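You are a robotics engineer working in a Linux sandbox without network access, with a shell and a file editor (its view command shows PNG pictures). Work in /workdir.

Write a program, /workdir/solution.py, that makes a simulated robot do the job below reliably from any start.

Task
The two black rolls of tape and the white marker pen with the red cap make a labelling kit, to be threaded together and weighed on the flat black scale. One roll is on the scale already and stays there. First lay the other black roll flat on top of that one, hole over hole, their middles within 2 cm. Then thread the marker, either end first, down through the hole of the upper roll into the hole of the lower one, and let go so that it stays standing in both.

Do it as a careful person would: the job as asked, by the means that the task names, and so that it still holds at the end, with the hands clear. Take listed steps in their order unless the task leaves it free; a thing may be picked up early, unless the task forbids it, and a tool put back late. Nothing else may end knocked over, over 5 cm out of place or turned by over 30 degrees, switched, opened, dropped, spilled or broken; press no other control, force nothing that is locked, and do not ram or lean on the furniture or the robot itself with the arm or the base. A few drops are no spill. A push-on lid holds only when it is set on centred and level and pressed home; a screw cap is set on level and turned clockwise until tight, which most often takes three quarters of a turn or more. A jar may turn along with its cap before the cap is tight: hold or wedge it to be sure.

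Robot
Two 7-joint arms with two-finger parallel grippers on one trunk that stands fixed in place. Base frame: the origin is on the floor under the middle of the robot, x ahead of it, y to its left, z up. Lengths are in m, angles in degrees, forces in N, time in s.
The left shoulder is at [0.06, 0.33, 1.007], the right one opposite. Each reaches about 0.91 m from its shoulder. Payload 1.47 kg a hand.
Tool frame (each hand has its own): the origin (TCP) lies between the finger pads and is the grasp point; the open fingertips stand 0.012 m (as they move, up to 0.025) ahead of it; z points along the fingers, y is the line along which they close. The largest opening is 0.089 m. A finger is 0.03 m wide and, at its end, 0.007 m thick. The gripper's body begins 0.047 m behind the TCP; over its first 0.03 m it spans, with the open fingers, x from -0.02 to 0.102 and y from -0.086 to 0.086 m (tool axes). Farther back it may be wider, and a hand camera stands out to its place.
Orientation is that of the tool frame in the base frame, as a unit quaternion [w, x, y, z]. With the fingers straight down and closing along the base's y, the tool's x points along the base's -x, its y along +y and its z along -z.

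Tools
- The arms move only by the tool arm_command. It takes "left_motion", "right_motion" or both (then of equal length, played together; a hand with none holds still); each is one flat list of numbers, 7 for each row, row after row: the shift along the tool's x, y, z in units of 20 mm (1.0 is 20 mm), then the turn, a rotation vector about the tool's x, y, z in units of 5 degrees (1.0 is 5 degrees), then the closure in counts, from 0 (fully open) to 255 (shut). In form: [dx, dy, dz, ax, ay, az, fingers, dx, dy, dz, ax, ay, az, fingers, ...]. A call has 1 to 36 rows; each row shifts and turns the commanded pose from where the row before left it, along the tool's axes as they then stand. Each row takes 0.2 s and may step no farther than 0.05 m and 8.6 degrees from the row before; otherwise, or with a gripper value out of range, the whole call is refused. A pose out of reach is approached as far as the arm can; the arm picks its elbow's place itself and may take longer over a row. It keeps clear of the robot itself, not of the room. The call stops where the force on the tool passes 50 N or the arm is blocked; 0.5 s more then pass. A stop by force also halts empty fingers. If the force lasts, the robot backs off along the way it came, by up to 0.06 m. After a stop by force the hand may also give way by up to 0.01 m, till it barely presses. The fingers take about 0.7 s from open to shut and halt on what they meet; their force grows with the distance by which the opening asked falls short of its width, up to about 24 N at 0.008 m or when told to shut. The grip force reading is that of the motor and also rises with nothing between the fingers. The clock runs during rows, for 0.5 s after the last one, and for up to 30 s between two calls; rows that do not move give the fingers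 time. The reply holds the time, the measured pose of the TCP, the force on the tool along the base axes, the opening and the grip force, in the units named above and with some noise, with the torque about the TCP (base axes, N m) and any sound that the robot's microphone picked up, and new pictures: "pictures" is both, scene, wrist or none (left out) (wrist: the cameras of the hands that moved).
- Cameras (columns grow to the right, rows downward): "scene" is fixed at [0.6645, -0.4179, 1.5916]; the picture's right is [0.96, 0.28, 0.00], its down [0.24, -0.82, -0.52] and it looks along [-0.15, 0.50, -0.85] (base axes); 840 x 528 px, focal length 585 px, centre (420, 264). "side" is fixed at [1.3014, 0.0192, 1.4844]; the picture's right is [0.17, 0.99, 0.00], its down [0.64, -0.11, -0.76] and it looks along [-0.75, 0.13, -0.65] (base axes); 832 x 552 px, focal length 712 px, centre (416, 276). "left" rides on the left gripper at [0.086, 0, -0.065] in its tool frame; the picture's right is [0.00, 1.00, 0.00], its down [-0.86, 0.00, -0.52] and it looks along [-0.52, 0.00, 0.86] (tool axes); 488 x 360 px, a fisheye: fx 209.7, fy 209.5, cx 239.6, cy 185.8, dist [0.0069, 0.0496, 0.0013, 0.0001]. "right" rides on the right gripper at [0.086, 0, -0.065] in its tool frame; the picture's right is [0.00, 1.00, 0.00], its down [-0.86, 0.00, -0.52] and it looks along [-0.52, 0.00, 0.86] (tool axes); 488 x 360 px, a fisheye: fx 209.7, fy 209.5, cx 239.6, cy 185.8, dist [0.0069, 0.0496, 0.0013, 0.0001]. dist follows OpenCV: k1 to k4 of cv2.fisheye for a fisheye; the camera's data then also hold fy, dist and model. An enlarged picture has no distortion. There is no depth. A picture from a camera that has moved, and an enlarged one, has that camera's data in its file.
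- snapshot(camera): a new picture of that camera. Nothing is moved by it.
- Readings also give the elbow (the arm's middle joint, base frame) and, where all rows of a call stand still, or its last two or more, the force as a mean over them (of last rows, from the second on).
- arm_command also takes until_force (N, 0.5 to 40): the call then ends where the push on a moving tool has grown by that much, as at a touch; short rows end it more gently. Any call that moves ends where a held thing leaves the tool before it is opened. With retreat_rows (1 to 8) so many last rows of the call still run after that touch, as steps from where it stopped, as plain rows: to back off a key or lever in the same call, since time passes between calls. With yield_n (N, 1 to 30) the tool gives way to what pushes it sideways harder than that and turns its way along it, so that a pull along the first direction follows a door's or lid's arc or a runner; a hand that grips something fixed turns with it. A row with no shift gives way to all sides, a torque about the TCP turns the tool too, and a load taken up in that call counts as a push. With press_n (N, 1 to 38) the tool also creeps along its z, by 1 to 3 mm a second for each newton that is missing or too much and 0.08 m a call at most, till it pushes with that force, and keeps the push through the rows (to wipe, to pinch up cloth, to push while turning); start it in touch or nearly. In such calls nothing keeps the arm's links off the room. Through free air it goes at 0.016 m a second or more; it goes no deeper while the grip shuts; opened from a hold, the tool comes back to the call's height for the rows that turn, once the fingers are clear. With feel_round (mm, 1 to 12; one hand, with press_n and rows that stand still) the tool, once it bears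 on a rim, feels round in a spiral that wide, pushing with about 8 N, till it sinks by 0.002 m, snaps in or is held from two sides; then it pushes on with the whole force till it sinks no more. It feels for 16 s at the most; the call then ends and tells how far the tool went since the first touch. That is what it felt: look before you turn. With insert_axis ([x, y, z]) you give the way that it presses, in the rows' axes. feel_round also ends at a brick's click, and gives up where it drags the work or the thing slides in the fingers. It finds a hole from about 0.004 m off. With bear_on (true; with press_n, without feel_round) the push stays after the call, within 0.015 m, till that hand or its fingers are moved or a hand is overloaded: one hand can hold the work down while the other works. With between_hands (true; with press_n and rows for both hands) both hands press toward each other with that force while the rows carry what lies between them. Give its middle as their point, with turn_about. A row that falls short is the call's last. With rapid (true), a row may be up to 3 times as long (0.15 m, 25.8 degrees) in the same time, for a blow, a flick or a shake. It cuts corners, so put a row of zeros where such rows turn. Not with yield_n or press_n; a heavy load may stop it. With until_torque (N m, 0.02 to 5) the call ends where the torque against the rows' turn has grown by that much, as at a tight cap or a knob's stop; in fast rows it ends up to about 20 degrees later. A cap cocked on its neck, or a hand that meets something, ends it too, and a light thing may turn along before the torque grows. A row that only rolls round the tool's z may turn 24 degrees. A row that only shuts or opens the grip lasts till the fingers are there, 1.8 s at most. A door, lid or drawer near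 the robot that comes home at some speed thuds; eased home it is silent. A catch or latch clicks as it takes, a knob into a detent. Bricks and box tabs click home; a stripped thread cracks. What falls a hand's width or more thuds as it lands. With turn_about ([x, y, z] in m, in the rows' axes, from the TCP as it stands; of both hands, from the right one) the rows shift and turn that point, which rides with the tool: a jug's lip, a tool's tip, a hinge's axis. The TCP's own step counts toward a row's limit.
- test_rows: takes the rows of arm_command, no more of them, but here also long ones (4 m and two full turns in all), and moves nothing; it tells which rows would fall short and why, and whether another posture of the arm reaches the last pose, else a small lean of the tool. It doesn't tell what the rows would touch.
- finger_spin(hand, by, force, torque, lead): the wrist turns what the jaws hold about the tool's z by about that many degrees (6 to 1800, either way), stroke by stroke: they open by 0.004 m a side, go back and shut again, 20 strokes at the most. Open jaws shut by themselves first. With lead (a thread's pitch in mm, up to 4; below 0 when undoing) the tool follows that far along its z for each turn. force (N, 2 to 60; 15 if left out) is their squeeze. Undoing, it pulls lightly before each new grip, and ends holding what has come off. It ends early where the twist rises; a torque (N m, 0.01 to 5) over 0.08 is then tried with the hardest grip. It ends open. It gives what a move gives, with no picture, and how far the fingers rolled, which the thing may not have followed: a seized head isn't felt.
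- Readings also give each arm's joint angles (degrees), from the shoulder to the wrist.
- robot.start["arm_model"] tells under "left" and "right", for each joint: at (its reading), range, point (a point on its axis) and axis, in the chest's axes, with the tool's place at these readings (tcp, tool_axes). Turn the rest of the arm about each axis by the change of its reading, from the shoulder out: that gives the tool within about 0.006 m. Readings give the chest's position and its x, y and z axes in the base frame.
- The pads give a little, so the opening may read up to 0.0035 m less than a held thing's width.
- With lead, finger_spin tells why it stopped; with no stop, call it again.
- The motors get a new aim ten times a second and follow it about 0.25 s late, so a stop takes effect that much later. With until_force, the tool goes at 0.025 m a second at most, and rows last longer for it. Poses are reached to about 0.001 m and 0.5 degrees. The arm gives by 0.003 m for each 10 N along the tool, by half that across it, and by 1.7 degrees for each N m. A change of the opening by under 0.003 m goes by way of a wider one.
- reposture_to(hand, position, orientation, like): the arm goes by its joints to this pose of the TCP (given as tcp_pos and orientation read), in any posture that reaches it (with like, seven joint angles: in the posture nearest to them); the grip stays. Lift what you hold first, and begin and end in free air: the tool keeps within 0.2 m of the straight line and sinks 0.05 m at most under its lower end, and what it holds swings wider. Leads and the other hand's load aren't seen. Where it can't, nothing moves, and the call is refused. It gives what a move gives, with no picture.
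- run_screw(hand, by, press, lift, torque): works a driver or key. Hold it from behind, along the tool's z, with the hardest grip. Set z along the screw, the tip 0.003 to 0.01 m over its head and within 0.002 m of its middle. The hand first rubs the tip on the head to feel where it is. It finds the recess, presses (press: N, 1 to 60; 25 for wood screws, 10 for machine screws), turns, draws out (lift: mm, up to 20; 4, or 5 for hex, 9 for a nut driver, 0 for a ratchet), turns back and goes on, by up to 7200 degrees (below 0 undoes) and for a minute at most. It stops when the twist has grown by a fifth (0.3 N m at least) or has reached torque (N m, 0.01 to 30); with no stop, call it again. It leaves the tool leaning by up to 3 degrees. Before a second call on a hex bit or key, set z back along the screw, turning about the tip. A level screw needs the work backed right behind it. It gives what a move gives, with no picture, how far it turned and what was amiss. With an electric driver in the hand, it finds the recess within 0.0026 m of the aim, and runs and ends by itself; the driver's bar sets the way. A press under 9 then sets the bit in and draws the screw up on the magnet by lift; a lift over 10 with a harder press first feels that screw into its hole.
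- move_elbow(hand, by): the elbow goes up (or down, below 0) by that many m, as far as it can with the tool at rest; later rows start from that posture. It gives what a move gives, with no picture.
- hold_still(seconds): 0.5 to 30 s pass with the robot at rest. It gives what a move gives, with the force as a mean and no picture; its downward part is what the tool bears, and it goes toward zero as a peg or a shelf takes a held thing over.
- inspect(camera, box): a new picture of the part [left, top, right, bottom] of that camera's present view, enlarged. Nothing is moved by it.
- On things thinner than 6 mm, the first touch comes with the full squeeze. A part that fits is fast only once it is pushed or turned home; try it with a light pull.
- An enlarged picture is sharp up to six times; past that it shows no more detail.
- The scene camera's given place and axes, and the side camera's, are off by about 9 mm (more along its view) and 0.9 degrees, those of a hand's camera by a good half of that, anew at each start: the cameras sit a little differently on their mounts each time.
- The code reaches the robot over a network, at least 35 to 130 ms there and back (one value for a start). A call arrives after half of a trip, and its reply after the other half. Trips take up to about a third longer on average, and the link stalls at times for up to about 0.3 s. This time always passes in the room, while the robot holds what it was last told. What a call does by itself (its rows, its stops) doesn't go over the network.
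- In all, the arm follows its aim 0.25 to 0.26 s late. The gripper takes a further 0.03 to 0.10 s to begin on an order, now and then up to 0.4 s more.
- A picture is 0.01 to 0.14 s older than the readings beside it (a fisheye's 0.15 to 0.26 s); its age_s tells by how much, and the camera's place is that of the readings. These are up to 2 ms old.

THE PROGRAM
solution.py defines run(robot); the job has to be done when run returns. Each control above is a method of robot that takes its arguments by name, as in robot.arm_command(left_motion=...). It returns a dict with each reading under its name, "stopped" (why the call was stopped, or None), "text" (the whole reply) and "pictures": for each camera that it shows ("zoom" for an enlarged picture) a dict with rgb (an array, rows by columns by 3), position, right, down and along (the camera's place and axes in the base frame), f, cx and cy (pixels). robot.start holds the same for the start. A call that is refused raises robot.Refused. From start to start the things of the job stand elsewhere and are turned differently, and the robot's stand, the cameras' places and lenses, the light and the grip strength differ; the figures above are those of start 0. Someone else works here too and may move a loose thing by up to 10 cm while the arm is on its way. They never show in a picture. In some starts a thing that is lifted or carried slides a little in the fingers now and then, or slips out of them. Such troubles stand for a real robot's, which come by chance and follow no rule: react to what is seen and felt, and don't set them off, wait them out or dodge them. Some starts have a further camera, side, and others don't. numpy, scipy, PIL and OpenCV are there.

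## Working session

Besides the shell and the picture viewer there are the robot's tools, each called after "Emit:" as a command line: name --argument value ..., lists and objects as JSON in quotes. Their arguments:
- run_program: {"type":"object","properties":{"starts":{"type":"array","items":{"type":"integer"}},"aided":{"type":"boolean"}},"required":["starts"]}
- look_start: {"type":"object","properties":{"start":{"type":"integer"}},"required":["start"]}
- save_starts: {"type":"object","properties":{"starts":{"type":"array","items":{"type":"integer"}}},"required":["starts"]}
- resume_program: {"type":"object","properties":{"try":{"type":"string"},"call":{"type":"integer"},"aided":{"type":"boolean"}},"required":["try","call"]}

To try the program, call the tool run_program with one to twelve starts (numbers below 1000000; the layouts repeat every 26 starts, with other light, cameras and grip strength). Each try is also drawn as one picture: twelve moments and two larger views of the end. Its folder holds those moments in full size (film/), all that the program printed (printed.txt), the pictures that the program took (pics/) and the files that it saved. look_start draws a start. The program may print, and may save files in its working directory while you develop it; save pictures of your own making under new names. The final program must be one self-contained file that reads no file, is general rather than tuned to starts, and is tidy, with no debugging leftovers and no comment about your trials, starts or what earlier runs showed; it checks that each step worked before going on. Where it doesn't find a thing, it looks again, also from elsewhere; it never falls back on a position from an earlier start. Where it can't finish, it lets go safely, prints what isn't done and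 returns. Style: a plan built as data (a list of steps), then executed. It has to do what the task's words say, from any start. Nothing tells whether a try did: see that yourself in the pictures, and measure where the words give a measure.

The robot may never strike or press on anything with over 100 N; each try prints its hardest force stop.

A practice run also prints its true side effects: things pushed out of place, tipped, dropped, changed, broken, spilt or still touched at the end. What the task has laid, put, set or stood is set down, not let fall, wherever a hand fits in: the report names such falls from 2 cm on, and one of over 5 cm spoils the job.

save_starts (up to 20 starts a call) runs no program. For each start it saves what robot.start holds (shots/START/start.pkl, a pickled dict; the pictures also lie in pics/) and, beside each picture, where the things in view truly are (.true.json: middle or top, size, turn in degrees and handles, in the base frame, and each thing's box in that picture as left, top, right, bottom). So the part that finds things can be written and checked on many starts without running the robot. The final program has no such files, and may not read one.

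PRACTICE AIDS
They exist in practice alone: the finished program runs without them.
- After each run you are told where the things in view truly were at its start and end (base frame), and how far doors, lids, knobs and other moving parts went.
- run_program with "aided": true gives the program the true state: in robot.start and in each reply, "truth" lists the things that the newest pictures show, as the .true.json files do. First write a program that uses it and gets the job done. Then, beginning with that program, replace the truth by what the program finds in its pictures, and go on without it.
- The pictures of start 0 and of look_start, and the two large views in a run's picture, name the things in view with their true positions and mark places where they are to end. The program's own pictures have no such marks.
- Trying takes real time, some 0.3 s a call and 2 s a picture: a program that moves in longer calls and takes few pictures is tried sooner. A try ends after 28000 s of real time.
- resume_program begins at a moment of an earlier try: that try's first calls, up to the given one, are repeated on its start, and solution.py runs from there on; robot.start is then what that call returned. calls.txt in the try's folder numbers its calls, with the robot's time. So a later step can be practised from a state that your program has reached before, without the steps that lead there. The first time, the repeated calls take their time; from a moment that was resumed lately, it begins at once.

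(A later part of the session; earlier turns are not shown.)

Emit:
run_program --starts '[52,53,54,55,56,57,58,59,60,61,62,63]'

```text
start 52: the program ran to its end; ended at 194 s after 128 calls; force stops 0; side effects: none; picture: runs/015_start52/film.png
truly, at the start (base frame, m): insulating tape middle [0.732, 0.317, 0.729], turned 119.0 degrees; insulating tape middle [0.681, -0.2, 0.747], turned -90.0 degrees; marker pen middle [0.66, 0.014, 0.729], turned -156.0 degrees; kitchen scale tare button middle [0.577, -0.255, 0.739], slid to -0.0 (shut 0.0, open 0.002); kitchen scale middle [0.663, -0.2, 0.729], turned -90.0 degrees; paint brush middle [0.585, 0.73, 0.728], turned -86.0 degrees; circuit board without a buzzer middle [0.72, 0.84, 0.726], turned -10.0 degrees
truly, at the end (base frame, m): insulating tape middle [0.594, -0.197, 0.766], turned 96.0 degrees; insulating tape middle [0.595, -0.197, 0.747], turned -91.0 degrees; marker pen middle [0.594, -0.197, 0.805], turned -60.0 degrees; kitchen scale tare button middle [0.577, -0.255, 0.739], slid to -0.0 (shut 0.0, open 0.002); paint brush middle [0.585, 0.73, 0.728], turned -86.0 degrees; kitchen scale middle [0.663, -0.2, 0.729], turned -90.0 degrees
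truly, parts that move: kitchen scale tare button slides from 0 (shut) to 2 (open) mm: -0 at the start, -0 to -0 on the way, -0 at the end; black stop button slides from 0 (shut) to 5 (open) mm: -0 at the start, -0 to -0 on the way, -0 at the end; green start button slides from 0 (shut) to 5 (open) mm: -0 at the start, -0 to -0 on the way, -0 at the end; red emergency stop slides from 0 (shut) to 8 (open) mm: 0 at the start, 0 to 0 on the way, 0 at the end; station selector turns from 0 (shut) to 120 (open) degrees: 60 at the start, 60 to 60 on the way, 60 at the end; speed dial turns from 0 (shut) to 120 (open) degrees: 60 at the start, 60 to 60 on the way, 60 at the end; direction switch turns from 0 (shut) to 90 (open) degrees: 90 at the start, 90 to 90 on the way, 90 at the end; main switch turns from 0 (shut) to 90 (open) degrees: 90 at the start, 90 to 90 on the way, 90 at the end
  Setback: a roll is not where it was
   pen T([0.5959, -0.1988, 0.805] ax[-0.001, 0.008, -1.0] s26.36) lean 0
Done: the marker stands in both rolls on the scale.
real 296 s, cpu 30 s, calls 128

start 53: the program ran to its end; ended at 161 s after 101 calls; force stops 0; side effects: none; picture: runs/015_start53/film.png
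truly, at the start (base frame, m): insulating tape middle [0.692, 0.233, 0.729], turned -94.0 degrees; insulating tape middle [0.668, -0.223, 0.747], turned -90.0 degrees; marker pen middle [0.703, 0.082, 0.729], turned -170.0 degrees; paint brush middle [0.535, 0.78, 0.728], turned -86.0 degrees; kitchen scale tare button middle [0.564, -0.278, 0.739], slid to -0.0 (shut 0.0, open 0.002); kitchen scale middle [0.65, -0.223, 0.729], turned -90.0 degrees; right clamp valve middle [0.8, 0.695, 0.784], turned to 0.0 degrees (shut 0.0, open 90.0); circuit board without a buzzer middle [0.67, 0.89, 0.726], turned -10.0 degrees; main switch middle [0.8, 0.565, 0.784], turned to 90.0 degrees (shut 0.0, open 90.0); left clamp valve middle [0.8, 0.795, 0.784], turned to 0.0 degrees (shut 0.0, open 90.0); direction switch middle [0.8, 0.495, 0.784], turned to 90.0 degrees (shut 0.0, open 90.0)
truly, at the end (base frame, m): insulating tape middle [0.668, -0.223, 0.766], turned -147.0 degrees; insulating tape middle [0.668, -0.223, 0.747], turned -90.0 degrees; marker pen middle [0.671, -0.225, 0.805], turned -18.0 degrees; kitchen scale tare button middle [0.564, -0.278, 0.739], slid to -0.0 (shut 0.0, open 0.002); paint brush middle [0.535, 0.78, 0.728], turned -86.0 degrees; kitchen scale middle [0.65, -0.223, 0.729], turned -90.0 degrees
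truly, parts that move: kitchen scale tare button slides from 0 (shut) to 2 (open) mm: -0 at the start, -0 to -0 on the way, -0 at the end; right clamp valve turns from 0 (shut) to 90 (open) degrees: 0 at the start, 0 to 0 on the way, 0 at the end; main switch turns from 0 (shut) to 90 (open) degrees: 90 at the start, 90 to 90 on the way, 90 at the end; left clamp valve turns from 0 (shut) to 90 (open) degrees: 0 at the start, 0 to 0 on the way, 0 at the end; direction switch turns from 0 (shut) to 90 (open) degrees: 90 at the start, 90 to 90 on the way, 90 at the end; green start button slides from 0 (shut) to 5 (open) mm: -0 at the start, -0 to -0 on the way, -0 at the end; black stop button slides from 0 (shut) to 5 (open) mm: -0 at the start, -0 to -0 on the way, -0 at the end; station selector turns from 0 (shut) to 120 (open) degrees: 60 at the start, 60 to 60 on the way, 60 at the end
   pen T([0.6694, -0.223, 0.805] ax[-0.025, 0.008, -1.0] s34.43) lean 2
Done: the marker stands in both rolls on the scale.
real 280 s, cpu 27 s, calls 100

start 54: the program ran to its end; ended at 149 s after 93 calls; force stops 0; side effects: none; picture: runs/015_start54/film.png
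truly, at the start (base frame, m): insulating tape middle [0.685, 0.181, 0.729], turned 121.0 degrees; insulating tape middle [0.668, -0.345, 0.747], turned -90.0 degrees; marker pen middle [0.517, -0.122, 0.729], turned 115.0 degrees; paint brush middle [0.535, 0.78, 0.728], turned -86.0 degrees; main switch middle [0.8, 0.565, 0.784], turned to 90.0 degrees (shut 0.0, open 90.0); direction switch middle [0.8, 0.495, 0.784], turned to 90.0 degrees (shut 0.0, open 90.0); right clamp valve middle [0.8, 0.695, 0.784], turned to 0.0 degrees (shut 0.0, open 90.0); speed dial middle [0.8, 0.425, 0.784], turned to 60.0 degrees (shut 0.0, open 120.0); kitchen scale tare button middle [0.564, -0.4, 0.739], slid to -0.0 (shut 0.0, open 0.002); left clamp valve middle [0.8, 0.795, 0.784], turned to 0.0 degrees (shut 0.0, open 90.0); station selector middle [0.8, 0.355, 0.784], turned to 60.0 degrees (shut 0.0, open 120.0); kitchen scale middle [0.65, -0.345, 0.729], turned -90.0 degrees; blue spot switch middle [0.895, 0.565, 0.784], turned to 90.0 degrees (shut 0.0, open 90.0); circuit board without a buzzer middle [0.67, 0.89, 0.726], turned -10.0 degrees
truly, at the end (base frame, m): insulating tape middle [0.669, -0.345, 0.766], turned 64.0 degrees; insulating tape middle [0.668, -0.345, 0.747], turned -90.0 degrees; marker pen middle [0.667, -0.345, 0.805], turned -57.0 degrees; kitchen scale tare button middle [0.564, -0.4, 0.739], slid to -0.0 (shut 0.0, open 0.002); kitchen scale middle [0.65, -0.345, 0.729], turned -90.0 degrees; paint brush middle [0.535, 0.78, 0.728], turned -86.0 degrees
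truly, parts that move: main switch turns from 0 (shut) to 90 (open) degrees: 90 at the start, 90 to 90 on the way, 90 at the end; direction switch turns from 0 (shut) to 90 (open) degrees: 90 at the start, 90 to 90 on the way, 90 at the end; right clamp valve turns from 0 (shut) to 90 (open) degrees: 0 at the start, 0 to 0 on the way, 0 at the end; speed dial turns from 0 (shut) to 120 (open) degrees: 60 at the start, 60 to 60 on the way, 60 at the end; kitchen scale tare button slides from 0 (shut) to 2 (open) mm: -0 at the start, -0 to -0 on the way, -0 at the end; left clamp valve turns from 0 (shut) to 90 (open) degrees: 0 at the start, 0 to 0 on the way, 0 at the end; station selector turns from 0 (shut) to 120 (open) degrees: 60 at the start, 60 to 60 on the way, 60 at the end; blue spot switch turns from 0 (shut) to 90 (open) degrees: 90 at the start, 90 to 90 on the way, 90 at the end
   pen T([0.6616, -0.3329, 0.8113] ax[0.137, -0.228, -0.964] s23.08) lean 15
Done: the marker stands in both rolls on the scale.
real 251 s, cpu 25 s, calls 93

start 55: the program ran to its end; ended at 806 s after 643 calls; force stops 0; side effects: none; picture: runs/015_start55/film.png
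truly, at the start (base frame, m): insulating tape middle [0.862, 0.034, 0.729], turned 87.0 degrees; insulating tape middle [0.718, -0.264, 0.747], turned -90.0 degrees; marker pen middle [0.604, -0.08, 0.729], turned 69.0 degrees; kitchen scale tare button middle [0.614, -0.319, 0.739], slid to -0.0 (shut 0.0, open 0.002); kitchen scale middle [0.7, -0.264, 0.729], turned -90.0 degrees; paint brush middle [0.585, 0.78, 0.728], turned -86.0 degrees
truly, at the end (base frame, m): insulating tape middle [0.717, -0.263, 0.766], turned 96.0 degrees; insulating tape middle [0.719, -0.265, 0.747], turned -90.0 degrees; marker pen middle [0.719, -0.261, 0.805], turned -79.0 degrees; kitchen scale tare button middle [0.614, -0.319, 0.739], slid to -0.0 (shut 0.0, open 0.002)
truly, parts that move: kitchen scale tare button slides from 0 (shut) to 2 (open) mm: -0 at the start, -0 to -0 on the way, -0 at the end; right near clamp jaw slides from 0 (shut) to 60 (open) mm: 0.3 at the start, 0.3 to 0.3 on the way, 0.3 at the end; green start button slides from 0 (shut) to 5 (open) mm: -0 at the start, -0 to -0 on the way, -0 at the end; station selector turns from 0 (shut) to 120 (open) degrees: 60 at the start, 60 to 60 on the way, 60 at the end; black stop button slides from 0 (shut) to 5 (open) mm: -0 at the start, -0 to -0 on the way, -0 at the end; speed dial turns from 0 (shut) to 120 (open) degrees: 60 at the start, 60 to 60 on the way, 60 at the end; direction switch turns from 0 (shut) to 90 (open) degrees: 90 at the start, 90 to 90 on the way, 90 at the end; red emergency stop slides from 0 (shut) to 8 (open) mm: 0 at the start, 0 to 0 on the way, 0 at the end
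  Setback: the pen has been moved
   pen T([0.7208, -0.2699, 0.8073] ax[-0.067, 0.222, 0.973] s19.97) lean 13
  Setback: the pen is nowhere to be seen
  Setback: the pen is nowhere to be seen
  Setback: the pen is nowhere to be seen
  Setback: the pen is nowhere to be seen
  Setback: the pen is nowhere to be seen
  Setback: the pen is nowhere to be seen
  Setback: the pen is nowhere to be seen
  Setback: the pen is nowhere to be seen
  Setback: the pen is nowhere to be seen
  Setback: the pen is nowhere to be seen
  Setback: the pen is nowhere to be seen
  Setback: the pen is nowhere to be seen
  Setback: the pen is nowhere to be seen
  Setback: the pen is nowhere to be seen
Not done: thread the marker through both rolls
real 1127 s, cpu 171 s, calls 643

start 56: the program ran to its end; ended at 174 s after 117 calls; force stops 0; side effects: none; picture: runs/015_start56/film.png
truly, at the start (base frame, m): insulating tape middle [0.809, 0.112, 0.729], turned 167.0 degrees; insulating tape middle [0.668, -0.239, 0.747], turned -90.0 degrees; marker pen middle [0.598, -0.098, 0.729], turned 173.0 degrees; kitchen scale tare button middle [0.564, -0.294, 0.739], slid to -0.0 (shut 0.0, open 0.002); kitchen scale middle [0.65, -0.239, 0.729], turned -90.0 degrees; paint brush middle [0.535, 0.83, 0.728], turned -86.0 degrees; main switch middle [0.8, 0.615, 0.784], turned to 90.0 degrees (shut 0.0, open 90.0); direction switch middle [0.8, 0.545, 0.784], turned to 90.0 degrees (shut 0.0, open 90.0); right clamp valve middle [0.8, 0.745, 0.784], turned to 0.0 degrees (shut 0.0, open 90.0); speed dial middle [0.8, 0.475, 0.784], turned to 60.0 degrees (shut 0.0, open 120.0); station selector middle [0.8, 0.405, 0.784], turned to 60.0 degrees (shut 0.0, open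 120.0); right switch lead middle [0.974, -0.283, 0.853]; right cylinder cable middle [0.982, -0.241, 0.851]
truly, at the end (base frame, m): insulating tape middle [0.667, -0.239, 0.766], turned 135.0 degrees; insulating tape middle [0.668, -0.239, 0.747], turned -90.0 degrees; marker pen middle [0.667, -0.241, 0.805], turned -59.0 degrees; kitchen scale tare button middle [0.564, -0.294, 0.739], slid to -0.0 (shut 0.0, open 0.002); kitchen scale middle [0.65, -0.239, 0.729], turned -90.0 degrees
truly, parts that move: kitchen scale tare button slides from 0 (shut) to 2 (open) mm: -0 at the start, -0 to -0 on the way, -0 at the end; main switch turns from 0 (shut) to 90 (open) degrees: 90 at the start, 90 to 90 on the way, 90 at the end; direction switch turns from 0 (shut) to 90 (open) degrees: 90 at the start, 90 to 90 on the way, 90 at the end; right clamp valve turns from 0 (shut) to 90 (open) degrees: 0 at the start, 0 to 0 on the way, 0 at the end; speed dial turns from 0 (shut) to 120 (open) degrees: 60 at the start, 60 to 60 on the way, 60 at the end; station selector turns from 0 (shut) to 120 (open) degrees: 60 at the start, 60 to 60 on the way, 60 at the end; right near clamp jaw slides from 0 (shut) to 60 (open) mm: 0.3 at the start, 0.3 to 0.3 on the way, 0.3 at the end; green start button slides from 0 (shut) to 5 (open) mm: -0 at the start, -0 to -0 on the way, -0 at the end
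  Setback: the roll has been moved
   pen T([0.6672, -0.2379, 0.805] ax[-0.014, 0.031, -0.999] s32.66) lean 2
Done: the marker stands in both rolls on the scale.
real 284 s, cpu 31 s, calls 117

start 57: the program ran to its end; ended at 156 s after 104 calls; force stops 0; side effects: none; picture: runs/015_start57/film.png
truly, at the start (base frame, m): insulating tape middle [0.645, 0.348, 0.729], turned -139.0 degrees; insulating tape middle [0.718, -0.056, 0.747], turned -90.0 degrees; marker pen middle [0.626, 0.171, 0.729], turned 142.0 degrees; kitchen scale tare button middle [0.614, -0.111, 0.739], slid to -0.0 (shut 0.0, open 0.002); kitchen scale middle [0.7, -0.056, 0.729], turned -90.0 degrees
truly, at the end (base frame, m): insulating tape middle [0.718, -0.057, 0.766], turned -150.0 degrees; insulating tape middle [0.718, -0.056, 0.747], turned -90.0 degrees; marker pen middle [0.718, -0.058, 0.805], turned 14.0 degrees; kitchen scale tare button middle [0.614, -0.111, 0.739], slid to -0.0 (shut 0.0, open 0.002)
truly, parts that move: kitchen scale tare button slides from 0 (shut) to 2 (open) mm: -0 at the start, -0 to -0 on the way, -0 at the end; black stop button slides from 0 (shut) to 5 (open) mm: -0 at the start, -0 to -0 on the way, -0 at the end; green start button slides from 0 (shut) to 5 (open) mm: -0 at the start, -0 to -0 on the way, -0 at the end; red emergency stop slides from 0 (shut) to 8 (open) mm: 0 at the start, 0 to 0 on the way, 0 at the end; station selector turns from 0 (shut) to 120 (open) degrees: 60 at the start, 60 to 60 on the way, 60 at the end; speed dial turns from 0 (shut) to 120 (open) degrees: 60 at the start, 60 to 60 on the way, 60 at the end; direction switch turns from 0 (shut) to 90 (open) degrees: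 90 at the start, 90 to 90 on the way, 90 at the end; main switch turns from 0 (shut) to 90 (open) degrees: 90 at the start, 90 to 90 on the way, 90 at the end
   pen T([0.7165, -0.0573, 0.8045] ax[-0.038, -0.01, -0.999] s35.42) lean 2
Done: the marker stands in both rolls on the scale.
real 260 s, cpu 26 s, calls 104

start 58: the program ran to its end; ended at 169 s after 112 calls; force stops 0; side effects: none; picture: runs/015_start58/film.png
truly, at the start (base frame, m): insulating tape middle [0.796, -0.007, 0.729], turned 64.0 degrees; insulating tape middle [0.668, -0.329, 0.747], turned -90.0 degrees; marker pen middle [0.538, -0.013, 0.729], turned -49.0 degrees; kitchen scale tare button middle [0.564, -0.384, 0.739], slid to -0.0 (shut 0.0, open 0.002); paint brush middle [0.535, 0.73, 0.728], turned -86.0 degrees; kitchen scale middle [0.65, -0.329, 0.729], turned -90.0 degrees
truly, at the end (base frame, m): insulating tape middle [0.669, -0.33, 0.766], turned 58.0 degrees; insulating tape middle [0.668, -0.329, 0.747], turned -90.0 degrees; marker pen middle [0.667, -0.33, 0.805], turned -77.0 degrees; kitchen scale tare button middle [0.564, -0.384, 0.739], slid to -0.0 (shut 0.0, open 0.002); paint brush middle [0.535, 0.73, 0.728], turned -86.0 degrees; kitchen scale middle [0.65, -0.329, 0.729], turned -90.0 degrees
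truly, parts that move: kitchen scale tare button slides from 0 (shut) to 2 (open) mm: -0 at the start, -0 to -0 on the way, -0 at the end; black stop button slides from 0 (shut) to 5 (open) mm: -0 at the start, -0 to -0 on the way, -0 at the end; red emergency stop slides from 0 (shut) to 8 (open) mm: 0 at the start, 0 to 0 on the way, 0 at the end; green start button slides from 0 (shut) to 5 (open) mm: -0 at the start, -0 to -0 on the way, -0 at the end; left near clamp jaw slides from 0 (shut) to 60 (open) mm: 0.3 at the start, 0.3 to 0.3 on the way, 0.3 at the end; station selector turns from 0 (shut) to 120 (open) degrees: 60 at the start, 60 to 60 on the way, 60 at the end; speed dial turns from 0 (shut) to 120 (open) degrees: 60 at the start, 60 to 60 on the way, 60 at the end
   STOPPED call 34 stopped in row 8 (right hand): the held thing left the tool; the commanded pose is now the measured one
  Setback: it slipped out of the fingers
   pen T([0.669, -0.3312, 0.8067] ax[0.004, -0.001, -1.0] s23.01) lean 0
Done: the marker stands in both rolls on the scale.
real 291 s, cpu 32 s, calls 111

start 59: the program ran to its end; ended at 141 s after 90 calls; force stops 0; side effects: none; picture: runs/015_start59/film.png
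truly, at the start (base frame, m): insulating tape middle [0.71, 0.02, 0.729], turned -64.0 degrees; insulating tape middle [0.618, -0.357, 0.747], turned -90.0 degrees; marker pen middle [0.585, -0.071, 0.729], turned 54.0 degrees; kitchen scale tare button middle [0.514, -0.412, 0.739], slid to -0.0 (shut 0.0, open 0.002); paint brush middle [0.485, 0.73, 0.728], turned -86.0 degrees; kitchen scale middle [0.6, -0.357, 0.729], turned -90.0 degrees; main switch middle [0.75, 0.515, 0.784], turned to 90.0 degrees (shut 0.0, open 90.0); direction switch middle [0.75, 0.445, 0.784], turned to 90.0 degrees (shut 0.0, open 90.0)
truly, at the end (base frame, m): insulating tape middle [0.618, -0.358, 0.766], turned -85.0 degrees; insulating tape middle [0.618, -0.357, 0.747], turned -90.0 degrees; marker pen middle [0.619, -0.357, 0.805], turned -88.0 degrees; kitchen scale tare button middle [0.514, -0.412, 0.739], slid to -0.0 (shut 0.0, open 0.002); paint brush middle [0.485, 0.73, 0.728], turned -86.0 degrees; kitchen scale middle [0.6, -0.357, 0.729], turned -90.0 degrees
truly, parts that move: kitchen scale tare button slides from 0 (shut) to 2 (open) mm: -0 at the start, -0 to -0 on the way, -0 at the end; main switch turns from 0 (shut) to 90 (open) degrees: 90 at the start, 90 to 90 on the way, 90 at the end; direction switch turns from 0 (shut) to 90 (open) degrees: 90 at the start, 90 to 90 on the way, 90 at the end; black stop button slides from 0 (shut) to 5 (open) mm: -0 at the start, -0 to -0 on the way, -0 at the end; red emergency stop slides from 0 (shut) to 8 (open) mm: 0 at the start, 0 to 0 on the way, 0 at the end; green start button slides from 0 (shut) to 5 (open) mm: -0 at the start, -0 to -0 on the way, -0 at the end; station selector turns from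 0 (shut) to 120 (open) degrees: 60 at the start, 60 to 60 on the way, 60 at the end; left near clamp jaw slides from 0 (shut) to 60 (open) mm: 0.3 at the start, 0.3 to 0.3 on the way, 0.3 at the end
   pen T([0.6176, -0.3604, 0.8062] ax[-0.008, 0.083, 0.996] s24.25) lean 5
Done: the marker stands in both rolls on the scale.
real 226 s, cpu 25 s, calls 90

start 60: the program ran to its end; ended at 241 s after 158 calls; force stops 0; side effects: none; picture: runs/015_start60/film.png
truly, at the start (base frame, m): insulating tape middle [0.642, 0.308, 0.729], turned -38.0 degrees; insulating tape middle [0.668, -0.117, 0.747], turned -90.0 degrees; marker pen middle [0.533, 0.103, 0.729], turned -134.0 degrees; kitchen scale tare button middle [0.564, -0.172, 0.739], slid to -0.0 (shut 0.0, open 0.002); black stop button middle [0.8, 0.23, 0.779], slid to -0.0 (shut 0.0, open 0.005); green start button middle [0.8, 0.29, 0.779], slid to -0.0 (shut 0.0, open 0.005); station selector middle [0.8, 0.355, 0.784], turned to 60.0 degrees (shut 0.0, open 120.0); kitchen scale middle [0.65, -0.117, 0.729], turned -90.0 degrees; number five board carrier middle [0.815, 0.083, 0.733], turned 0.0 degrees; speed dial middle [0.8, 0.425, 0.784], turned to 60.0 degrees (shut 0.0, open 120.0)
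truly, at the end (base frame, m): insulating tape middle [0.667, -0.117, 0.766], turned -80.0 degrees; insulating tape middle [0.668, -0.117, 0.747], turned -90.0 degrees; marker pen middle [0.668, -0.119, 0.805], turned -19.0 degrees; kitchen scale tare button middle [0.564, -0.172, 0.739], slid to -0.0 (shut 0.0, open 0.002); paint brush middle [0.535, 0.78, 0.728], turned -86.0 degrees
truly, parts that move: kitchen scale tare button slides from 0 (shut) to 2 (open) mm: -0 at the start, -0 to -0 on the way, -0 at the end; black stop button slides from 0 (shut) to 5 (open) mm: -0 at the start, -0 to -0 on the way, -0 at the end; green start button slides from 0 (shut) to 5 (open) mm: -0 at the start, -0 to -0 on the way, -0 at the end; station selector turns from 0 (shut) to 120 (open) degrees: 60 at the start, 60 to 60 on the way, 60 at the end; speed dial turns from 0 (shut) to 120 (open) degrees: 60 at the start, 60 to 60 on the way, 60 at the end; red emergency stop slides from 0 (shut) to 8 (open) mm: 0 at the start, 0 to 0 on the way, 0 at the end; direction switch turns from 0 (shut) to 90 (open) degrees: 90 at the start, 90 to 90 on the way, 90 at the end; main switch turns from 0 (shut) to 90 (open) degrees: 90 at the start, 90 to 90 on the way, 90 at the end
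   STOPPED call 48 stopped in row 15 (left hand): the held thing left the tool; the commanded pose is now the measured one
  Setback: it slipped out of the fingers
   STOPPED call 71 stopped in row 12 (left hand): the held thing left the tool; the commanded pose is now the measured one
  Setback: it slipped out of the fingers
   pen T([0.6666, -0.1148, 0.8049] ax[-0.012, 0.049, -0.999] s26.59) lean 3
Done: the marker stands in both rolls on the scale.
real 370 s, cpu 47 s, calls 158

start 61: the program ran to its end; ended at 161 s after 105 calls; force stops 0; side effects: none; picture: runs/015_start61/film.png
truly, at the start (base frame, m): insulating tape middle [0.534, 0.034, 0.729], turned -80.0 degrees; insulating tape middle [0.664, -0.15, 0.747], turned -90.0 degrees; marker pen middle [0.548, 0.132, 0.729], turned -2.0 degrees; kitchen scale tare button middle [0.56, -0.205, 0.739], slid to -0.0 (shut 0.0, open 0.002); kitchen scale middle [0.646, -0.15, 0.729], turned -90.0 degrees; black stop button middle [0.75, 0.23, 0.779], slid to -0.0 (shut 0.0, open 0.005); green start button middle [0.75, 0.29, 0.779], slid to -0.0 (shut 0.0, open 0.005)
truly, at the end (base frame, m): insulating tape middle [0.665, -0.15, 0.766], turned -81.0 degrees; insulating tape middle [0.664, -0.15, 0.747], turned -90.0 degrees; marker pen middle [0.664, -0.149, 0.805], turned 53.0 degrees; kitchen scale tare button middle [0.56, -0.205, 0.739], slid to -0.0 (shut 0.0, open 0.002); paint brush middle [0.485, 0.78, 0.728], turned -86.0 degrees
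truly, parts that move: kitchen scale tare button slides from 0 (shut) to 2 (open) mm: -0 at the start, -0 to -0 on the way, -0 at the end; black stop button slides from 0 (shut) to 5 (open) mm: -0 at the start, -0 to -0 on the way, -0 at the end; green start button slides from 0 (shut) to 5 (open) mm: -0 at the start, -0 to -0 on the way, -0 at the end; red emergency stop slides from 0 (shut) to 8 (open) mm: 0 at the start, 0 to 0 on the way, 0 at the end; station selector turns from 0 (shut) to 120 (open) degrees: 60 at the start, 60 to 60 on the way, 60 at the end; speed dial turns from 0 (shut) to 120 (open) degrees: 60 at the start, 60 to 60 on the way, 60 at the end; direction switch turns from 0 (shut) to 90 (open) degrees: 90 at the start, 90 to 90 on the way, 90 at the end
   STOPPED call 65 stopped in row 7 (right hand): the held thing left the tool; the commanded pose is now the measured one
  Setback: it slipped out of the fingers
   pen T([0.6653, -0.1469, 0.8067] ax[-0.008, -0.047, 0.999] s23.96) lean 3
Done: the marker stands in both rolls on the scale.
real 257 s, cpu 32 s, calls 105

start 62: the program ran to its end; ended at 481 s after 323 calls; force stops 0; side effects: none; picture: runs/015_start62/film.png
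truly, at the start (base frame, m): insulating tape middle [0.755, -0.038, 0.729], turned 134.0 degrees; insulating tape middle [0.668, -0.386, 0.747], turned -90.0 degrees; marker pen middle [0.602, -0.115, 0.729], turned -7.0 degrees; kitchen scale tare button middle [0.564, -0.441, 0.739], slid to -0.0 (shut 0.0, open 0.002); paint brush middle [0.535, 0.73, 0.728], turned -86.0 degrees; kitchen scale middle [0.65, -0.386, 0.729], turned -90.0 degrees
truly, at the end (base frame, m): insulating tape middle [0.669, -0.388, 0.766], turned 100.0 degrees; insulating tape middle [0.668, -0.386, 0.747], turned -90.0 degrees; marker pen middle [0.668, -0.387, 0.805], turned -170.0 degrees; kitchen scale tare button middle [0.564, -0.441, 0.739], slid to -0.0 (shut 0.0, open 0.002); paint brush middle [0.535, 0.73, 0.728], turned -86.0 degrees; kitchen scale middle [0.65, -0.386, 0.729], turned -90.0 degrees
truly, parts that move: kitchen scale tare button slides from 0 (shut) to 2 (open) mm: -0 at the start, -0 to -0 on the way, -0 at the end; right near clamp jaw slides from 0 (shut) to 60 (open) mm: 0.3 at the start, 0.3 to 0.3 on the way, 0.3 at the end; black stop button slides from 0 (shut) to 5 (open) mm: -0 at the start, -0 to -0 on the way, -0 at the end; red emergency stop slides from 0 (shut) to 8 (open) mm: 0 at the start, 0 to 0 on the way, 0 at the end; green start button slides from 0 (shut) to 5 (open) mm: -0 at the start, -0 to -0 on the way, -0 at the end; left near clamp jaw slides from 0 (shut) to 60 (open) mm: 0.3 at the start, 0.3 to 0.3 on the way, 0.3 at the end; station selector turns from 0 (shut) to 120 (open) degrees: 60 at the start, 60 to 60 on the way, 60 at the end; speed dial turns from 0 (shut) to 120 (open) degrees: 60 at the start, 60 to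 60 on the way, 60 at the end
   STOPPED call 33 stopped in row 9 (right hand): the held thing left the tool; the commanded pose is now the measured one
  Setback: it slipped out of the fingers
   STOPPED call 53 stopped in row 12 (right hand): the held thing left the tool; the commanded pose is now the measured one
  Setback: it slipped out of the fingers
   STOPPED call 76 stopped in row 9 (right hand): the held thing left the tool; the commanded pose is now the measured one
  Setback: it slipped out of the fingers
   STOPPED call 96 stopped in row 12 (right hand): the held thing left the tool; the commanded pose is now the measured one
  Setback: it slipped out of the fingers
  Setback: the roll has been moved
   STOPPED call 128 stopped in row 5 (right hand): the held thing left the tool; the commanded pose is now the measured one
  Setback: it slipped out of the fingers
  Setback: it slipped out of the fingers
   STOPPED call 215 stopped in row 6 (right hand): the held thing left the tool; the commanded pose is now the measured one
  Setback: it slipped out of the fingers
   STOPPED call 234 stopped in row 6 (right hand): the held thing left the tool; the commanded pose is now the measured one
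  Setback: it slipped out of the fingers
   STOPPED call 252 stopped in row 6 (right hand): the held thing left the tool; the commanded pose is now the measured one
  Setback: it slipped out of the fingers
   STOPPED call 270 stopped in row 2 (right hand): the held thing left the tool; the commanded pose is now the measured one
  Setback: it slipped out of the fingers
   pen T([0.6648, -0.3867, 0.8067] ax[0.028, 0.012, 1.0] s39.92) lean 2
Done: the marker stands in both rolls on the scale.
real 655 s, cpu 110 s, calls 313

start 63: the program ran to its end; ended at 132 s after 86 calls; force stops 0; side effects: none; picture: runs/015_start63/film.png
truly, at the start (base frame, m): insulating tape middle [0.686, 0.054, 0.729], turned 126.0 degrees; insulating tape middle [0.668, -0.171, 0.747], turned -90.0 degrees; marker pen middle [0.626, 0.221, 0.729], turned 59.0 degrees; black stop button middle [0.8, 0.18, 0.779], slid to -0.0 (shut 0.0, open 0.005); green start button middle [0.8, 0.24, 0.779], slid to -0.0 (shut 0.0, open 0.005); station selector middle [0.8, 0.305, 0.784], turned to 60.0 degrees (shut 0.0, open 120.0); kitchen scale tare button middle [0.564, -0.226, 0.739], slid to -0.0 (shut 0.0, open 0.002); speed dial middle [0.8, 0.375, 0.784], turned to 60.0 degrees (shut 0.0, open 120.0); kitchen scale middle [0.65, -0.171, 0.729], turned -90.0 degrees; direction switch middle [0.8, 0.445, 0.784], turned to 90.0 degrees (shut 0.0, open 90.0); red emergency stop middle [0.895, 0.185, 0.799], slid to 0.0 (shut 0.0, open 0.008); number five board carrier middle [0.815, 0.029, 0.733], turned 0.0 degrees
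truly, at the end (base frame, m): insulating tape middle [0.668, -0.172, 0.766], turned 129.0 degrees; insulating tape middle [0.668, -0.171, 0.747], turned -90.0 degrees; marker pen middle [0.671, -0.171, 0.805], turned -30.0 degrees; kitchen scale tare button middle [0.564, -0.226, 0.739], slid to -0.0 (shut 0.0, open 0.002); paint brush middle [0.535, 0.73, 0.728], turned -86.0 degrees
truly, parts that move: black stop button slides from 0 (shut) to 5 (open) mm: -0 at the start, -0 to -0 on the way, -0 at the end; green start button slides from 0 (shut) to 5 (open) mm: -0 at the start, -0 to -0 on the way, -0 at the end; station selector turns from 0 (shut) to 120 (open) degrees: 60 at the start, 60 to 60 on the way, 60 at the end; kitchen scale tare button slides from 0 (shut) to 2 (open) mm: -0 at the start, -0 to -0 on the way, -0 at the end; speed dial turns from 0 (shut) to 120 (open) degrees: 60 at the start, 60 to 60 on the way, 60 at the end; direction switch turns from 0 (shut) to 90 (open) degrees: 90 at the start, 90 to 90 on the way, 90 at the end; red emergency stop slides from 0 (shut) to 8 (open) mm: 0 at the start, 0 to 0 on the way, 0 at the end; main switch turns from 0 (shut) to 90 (open) degrees: 90 at the start, 90 to 90 on the way, 90 at the end
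   pen T([0.6684, -0.1713, 0.8074] ax[-0.061, 0.028, 0.998] s38.01) lean 4
Done: the marker stands in both rolls on the scale.
real 222 s, cpu 26 s, calls 86
```

```bash
cd /workdir && ls && cat v_stand.py && python3 v_stand.py 015_start55 015_start54; wc -l src/*
```

```text
a_body.py
a_edge.py
a_fr.py
a_moves.py
a_moves2.py
a_pen.py
a_pen2.py
a_pen3.py
a_pen4.py
a_roll.py
a_roll2.py
base.py
base2.py
build.sh
ed.py
kin0.py
lg.sh
lp.py
main.py
mont.py
pics
runs
shots
solution.py
src
start0
survey.py
t_find.py
t_plan.py
t_route.py
t_route2.py
t_route3.py
tmp
v_mask.py
v_stand.py
vis0.py
vpen.py
import sys,pickle,glob
exec(open('main.py').read())
tiles=[]
for run in sys.argv[1:]:
    V=[e for e in pickle.load(open(f'runs/{run}/views.pkl','rb')) if e[0]=='pen' and list(e[5])==[0.002, 0.005, 0.005, 0.1, 0.1]]
    pic=V[0][1]; es=[e for e in V if e[1] is pic]
    e=max(es,key=lambda e:e[6][2])
    v=View(pic); v.pose=Pose(e[2],e[3])
    im=v.rgb.astype(np.uint8).copy()
    pts=pen_edges(v,e[6][0][None],e[6][1][None])[0][0]
    for p in v.project(pts): cv2.circle(im,tuple(int(x) for x in p),3,(0,255,0),-1)
    im=cv2.resize(im,(int(im.shape[1]*400/im.shape[0]),400))
    cv2.putText(im,'%s %.0f'%(run[-7:],e[6][2]),(5,20),0,0.6,(255,255,0),2)
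    print(run,np.round([x[6][2] for x in es],0), v.pose.at)
    tiles.append(im)
cv2.imwrite('tmp/m.png',np.hstack(tiles)[...,::-1])
015_start55 [20. 16. 10.  6. 15.  8. 10.  7.  6.] [ 0.66781728 -0.080119    0.78506916]
015_start54 [23. 18. 22. 22. 12. 20. 20. 21.  9.] [ 0.56907627 -0.16299573  0.84497141]
  148 src/a_head.py
  159 src/b_vision.py
  139 src/c_fit.py
  147 src/d_room.py
  316 src/e_arm.py
  276 src/f_job.py
  446 src/g_job.py
  135 src/z_dev.py
 1766 total
```

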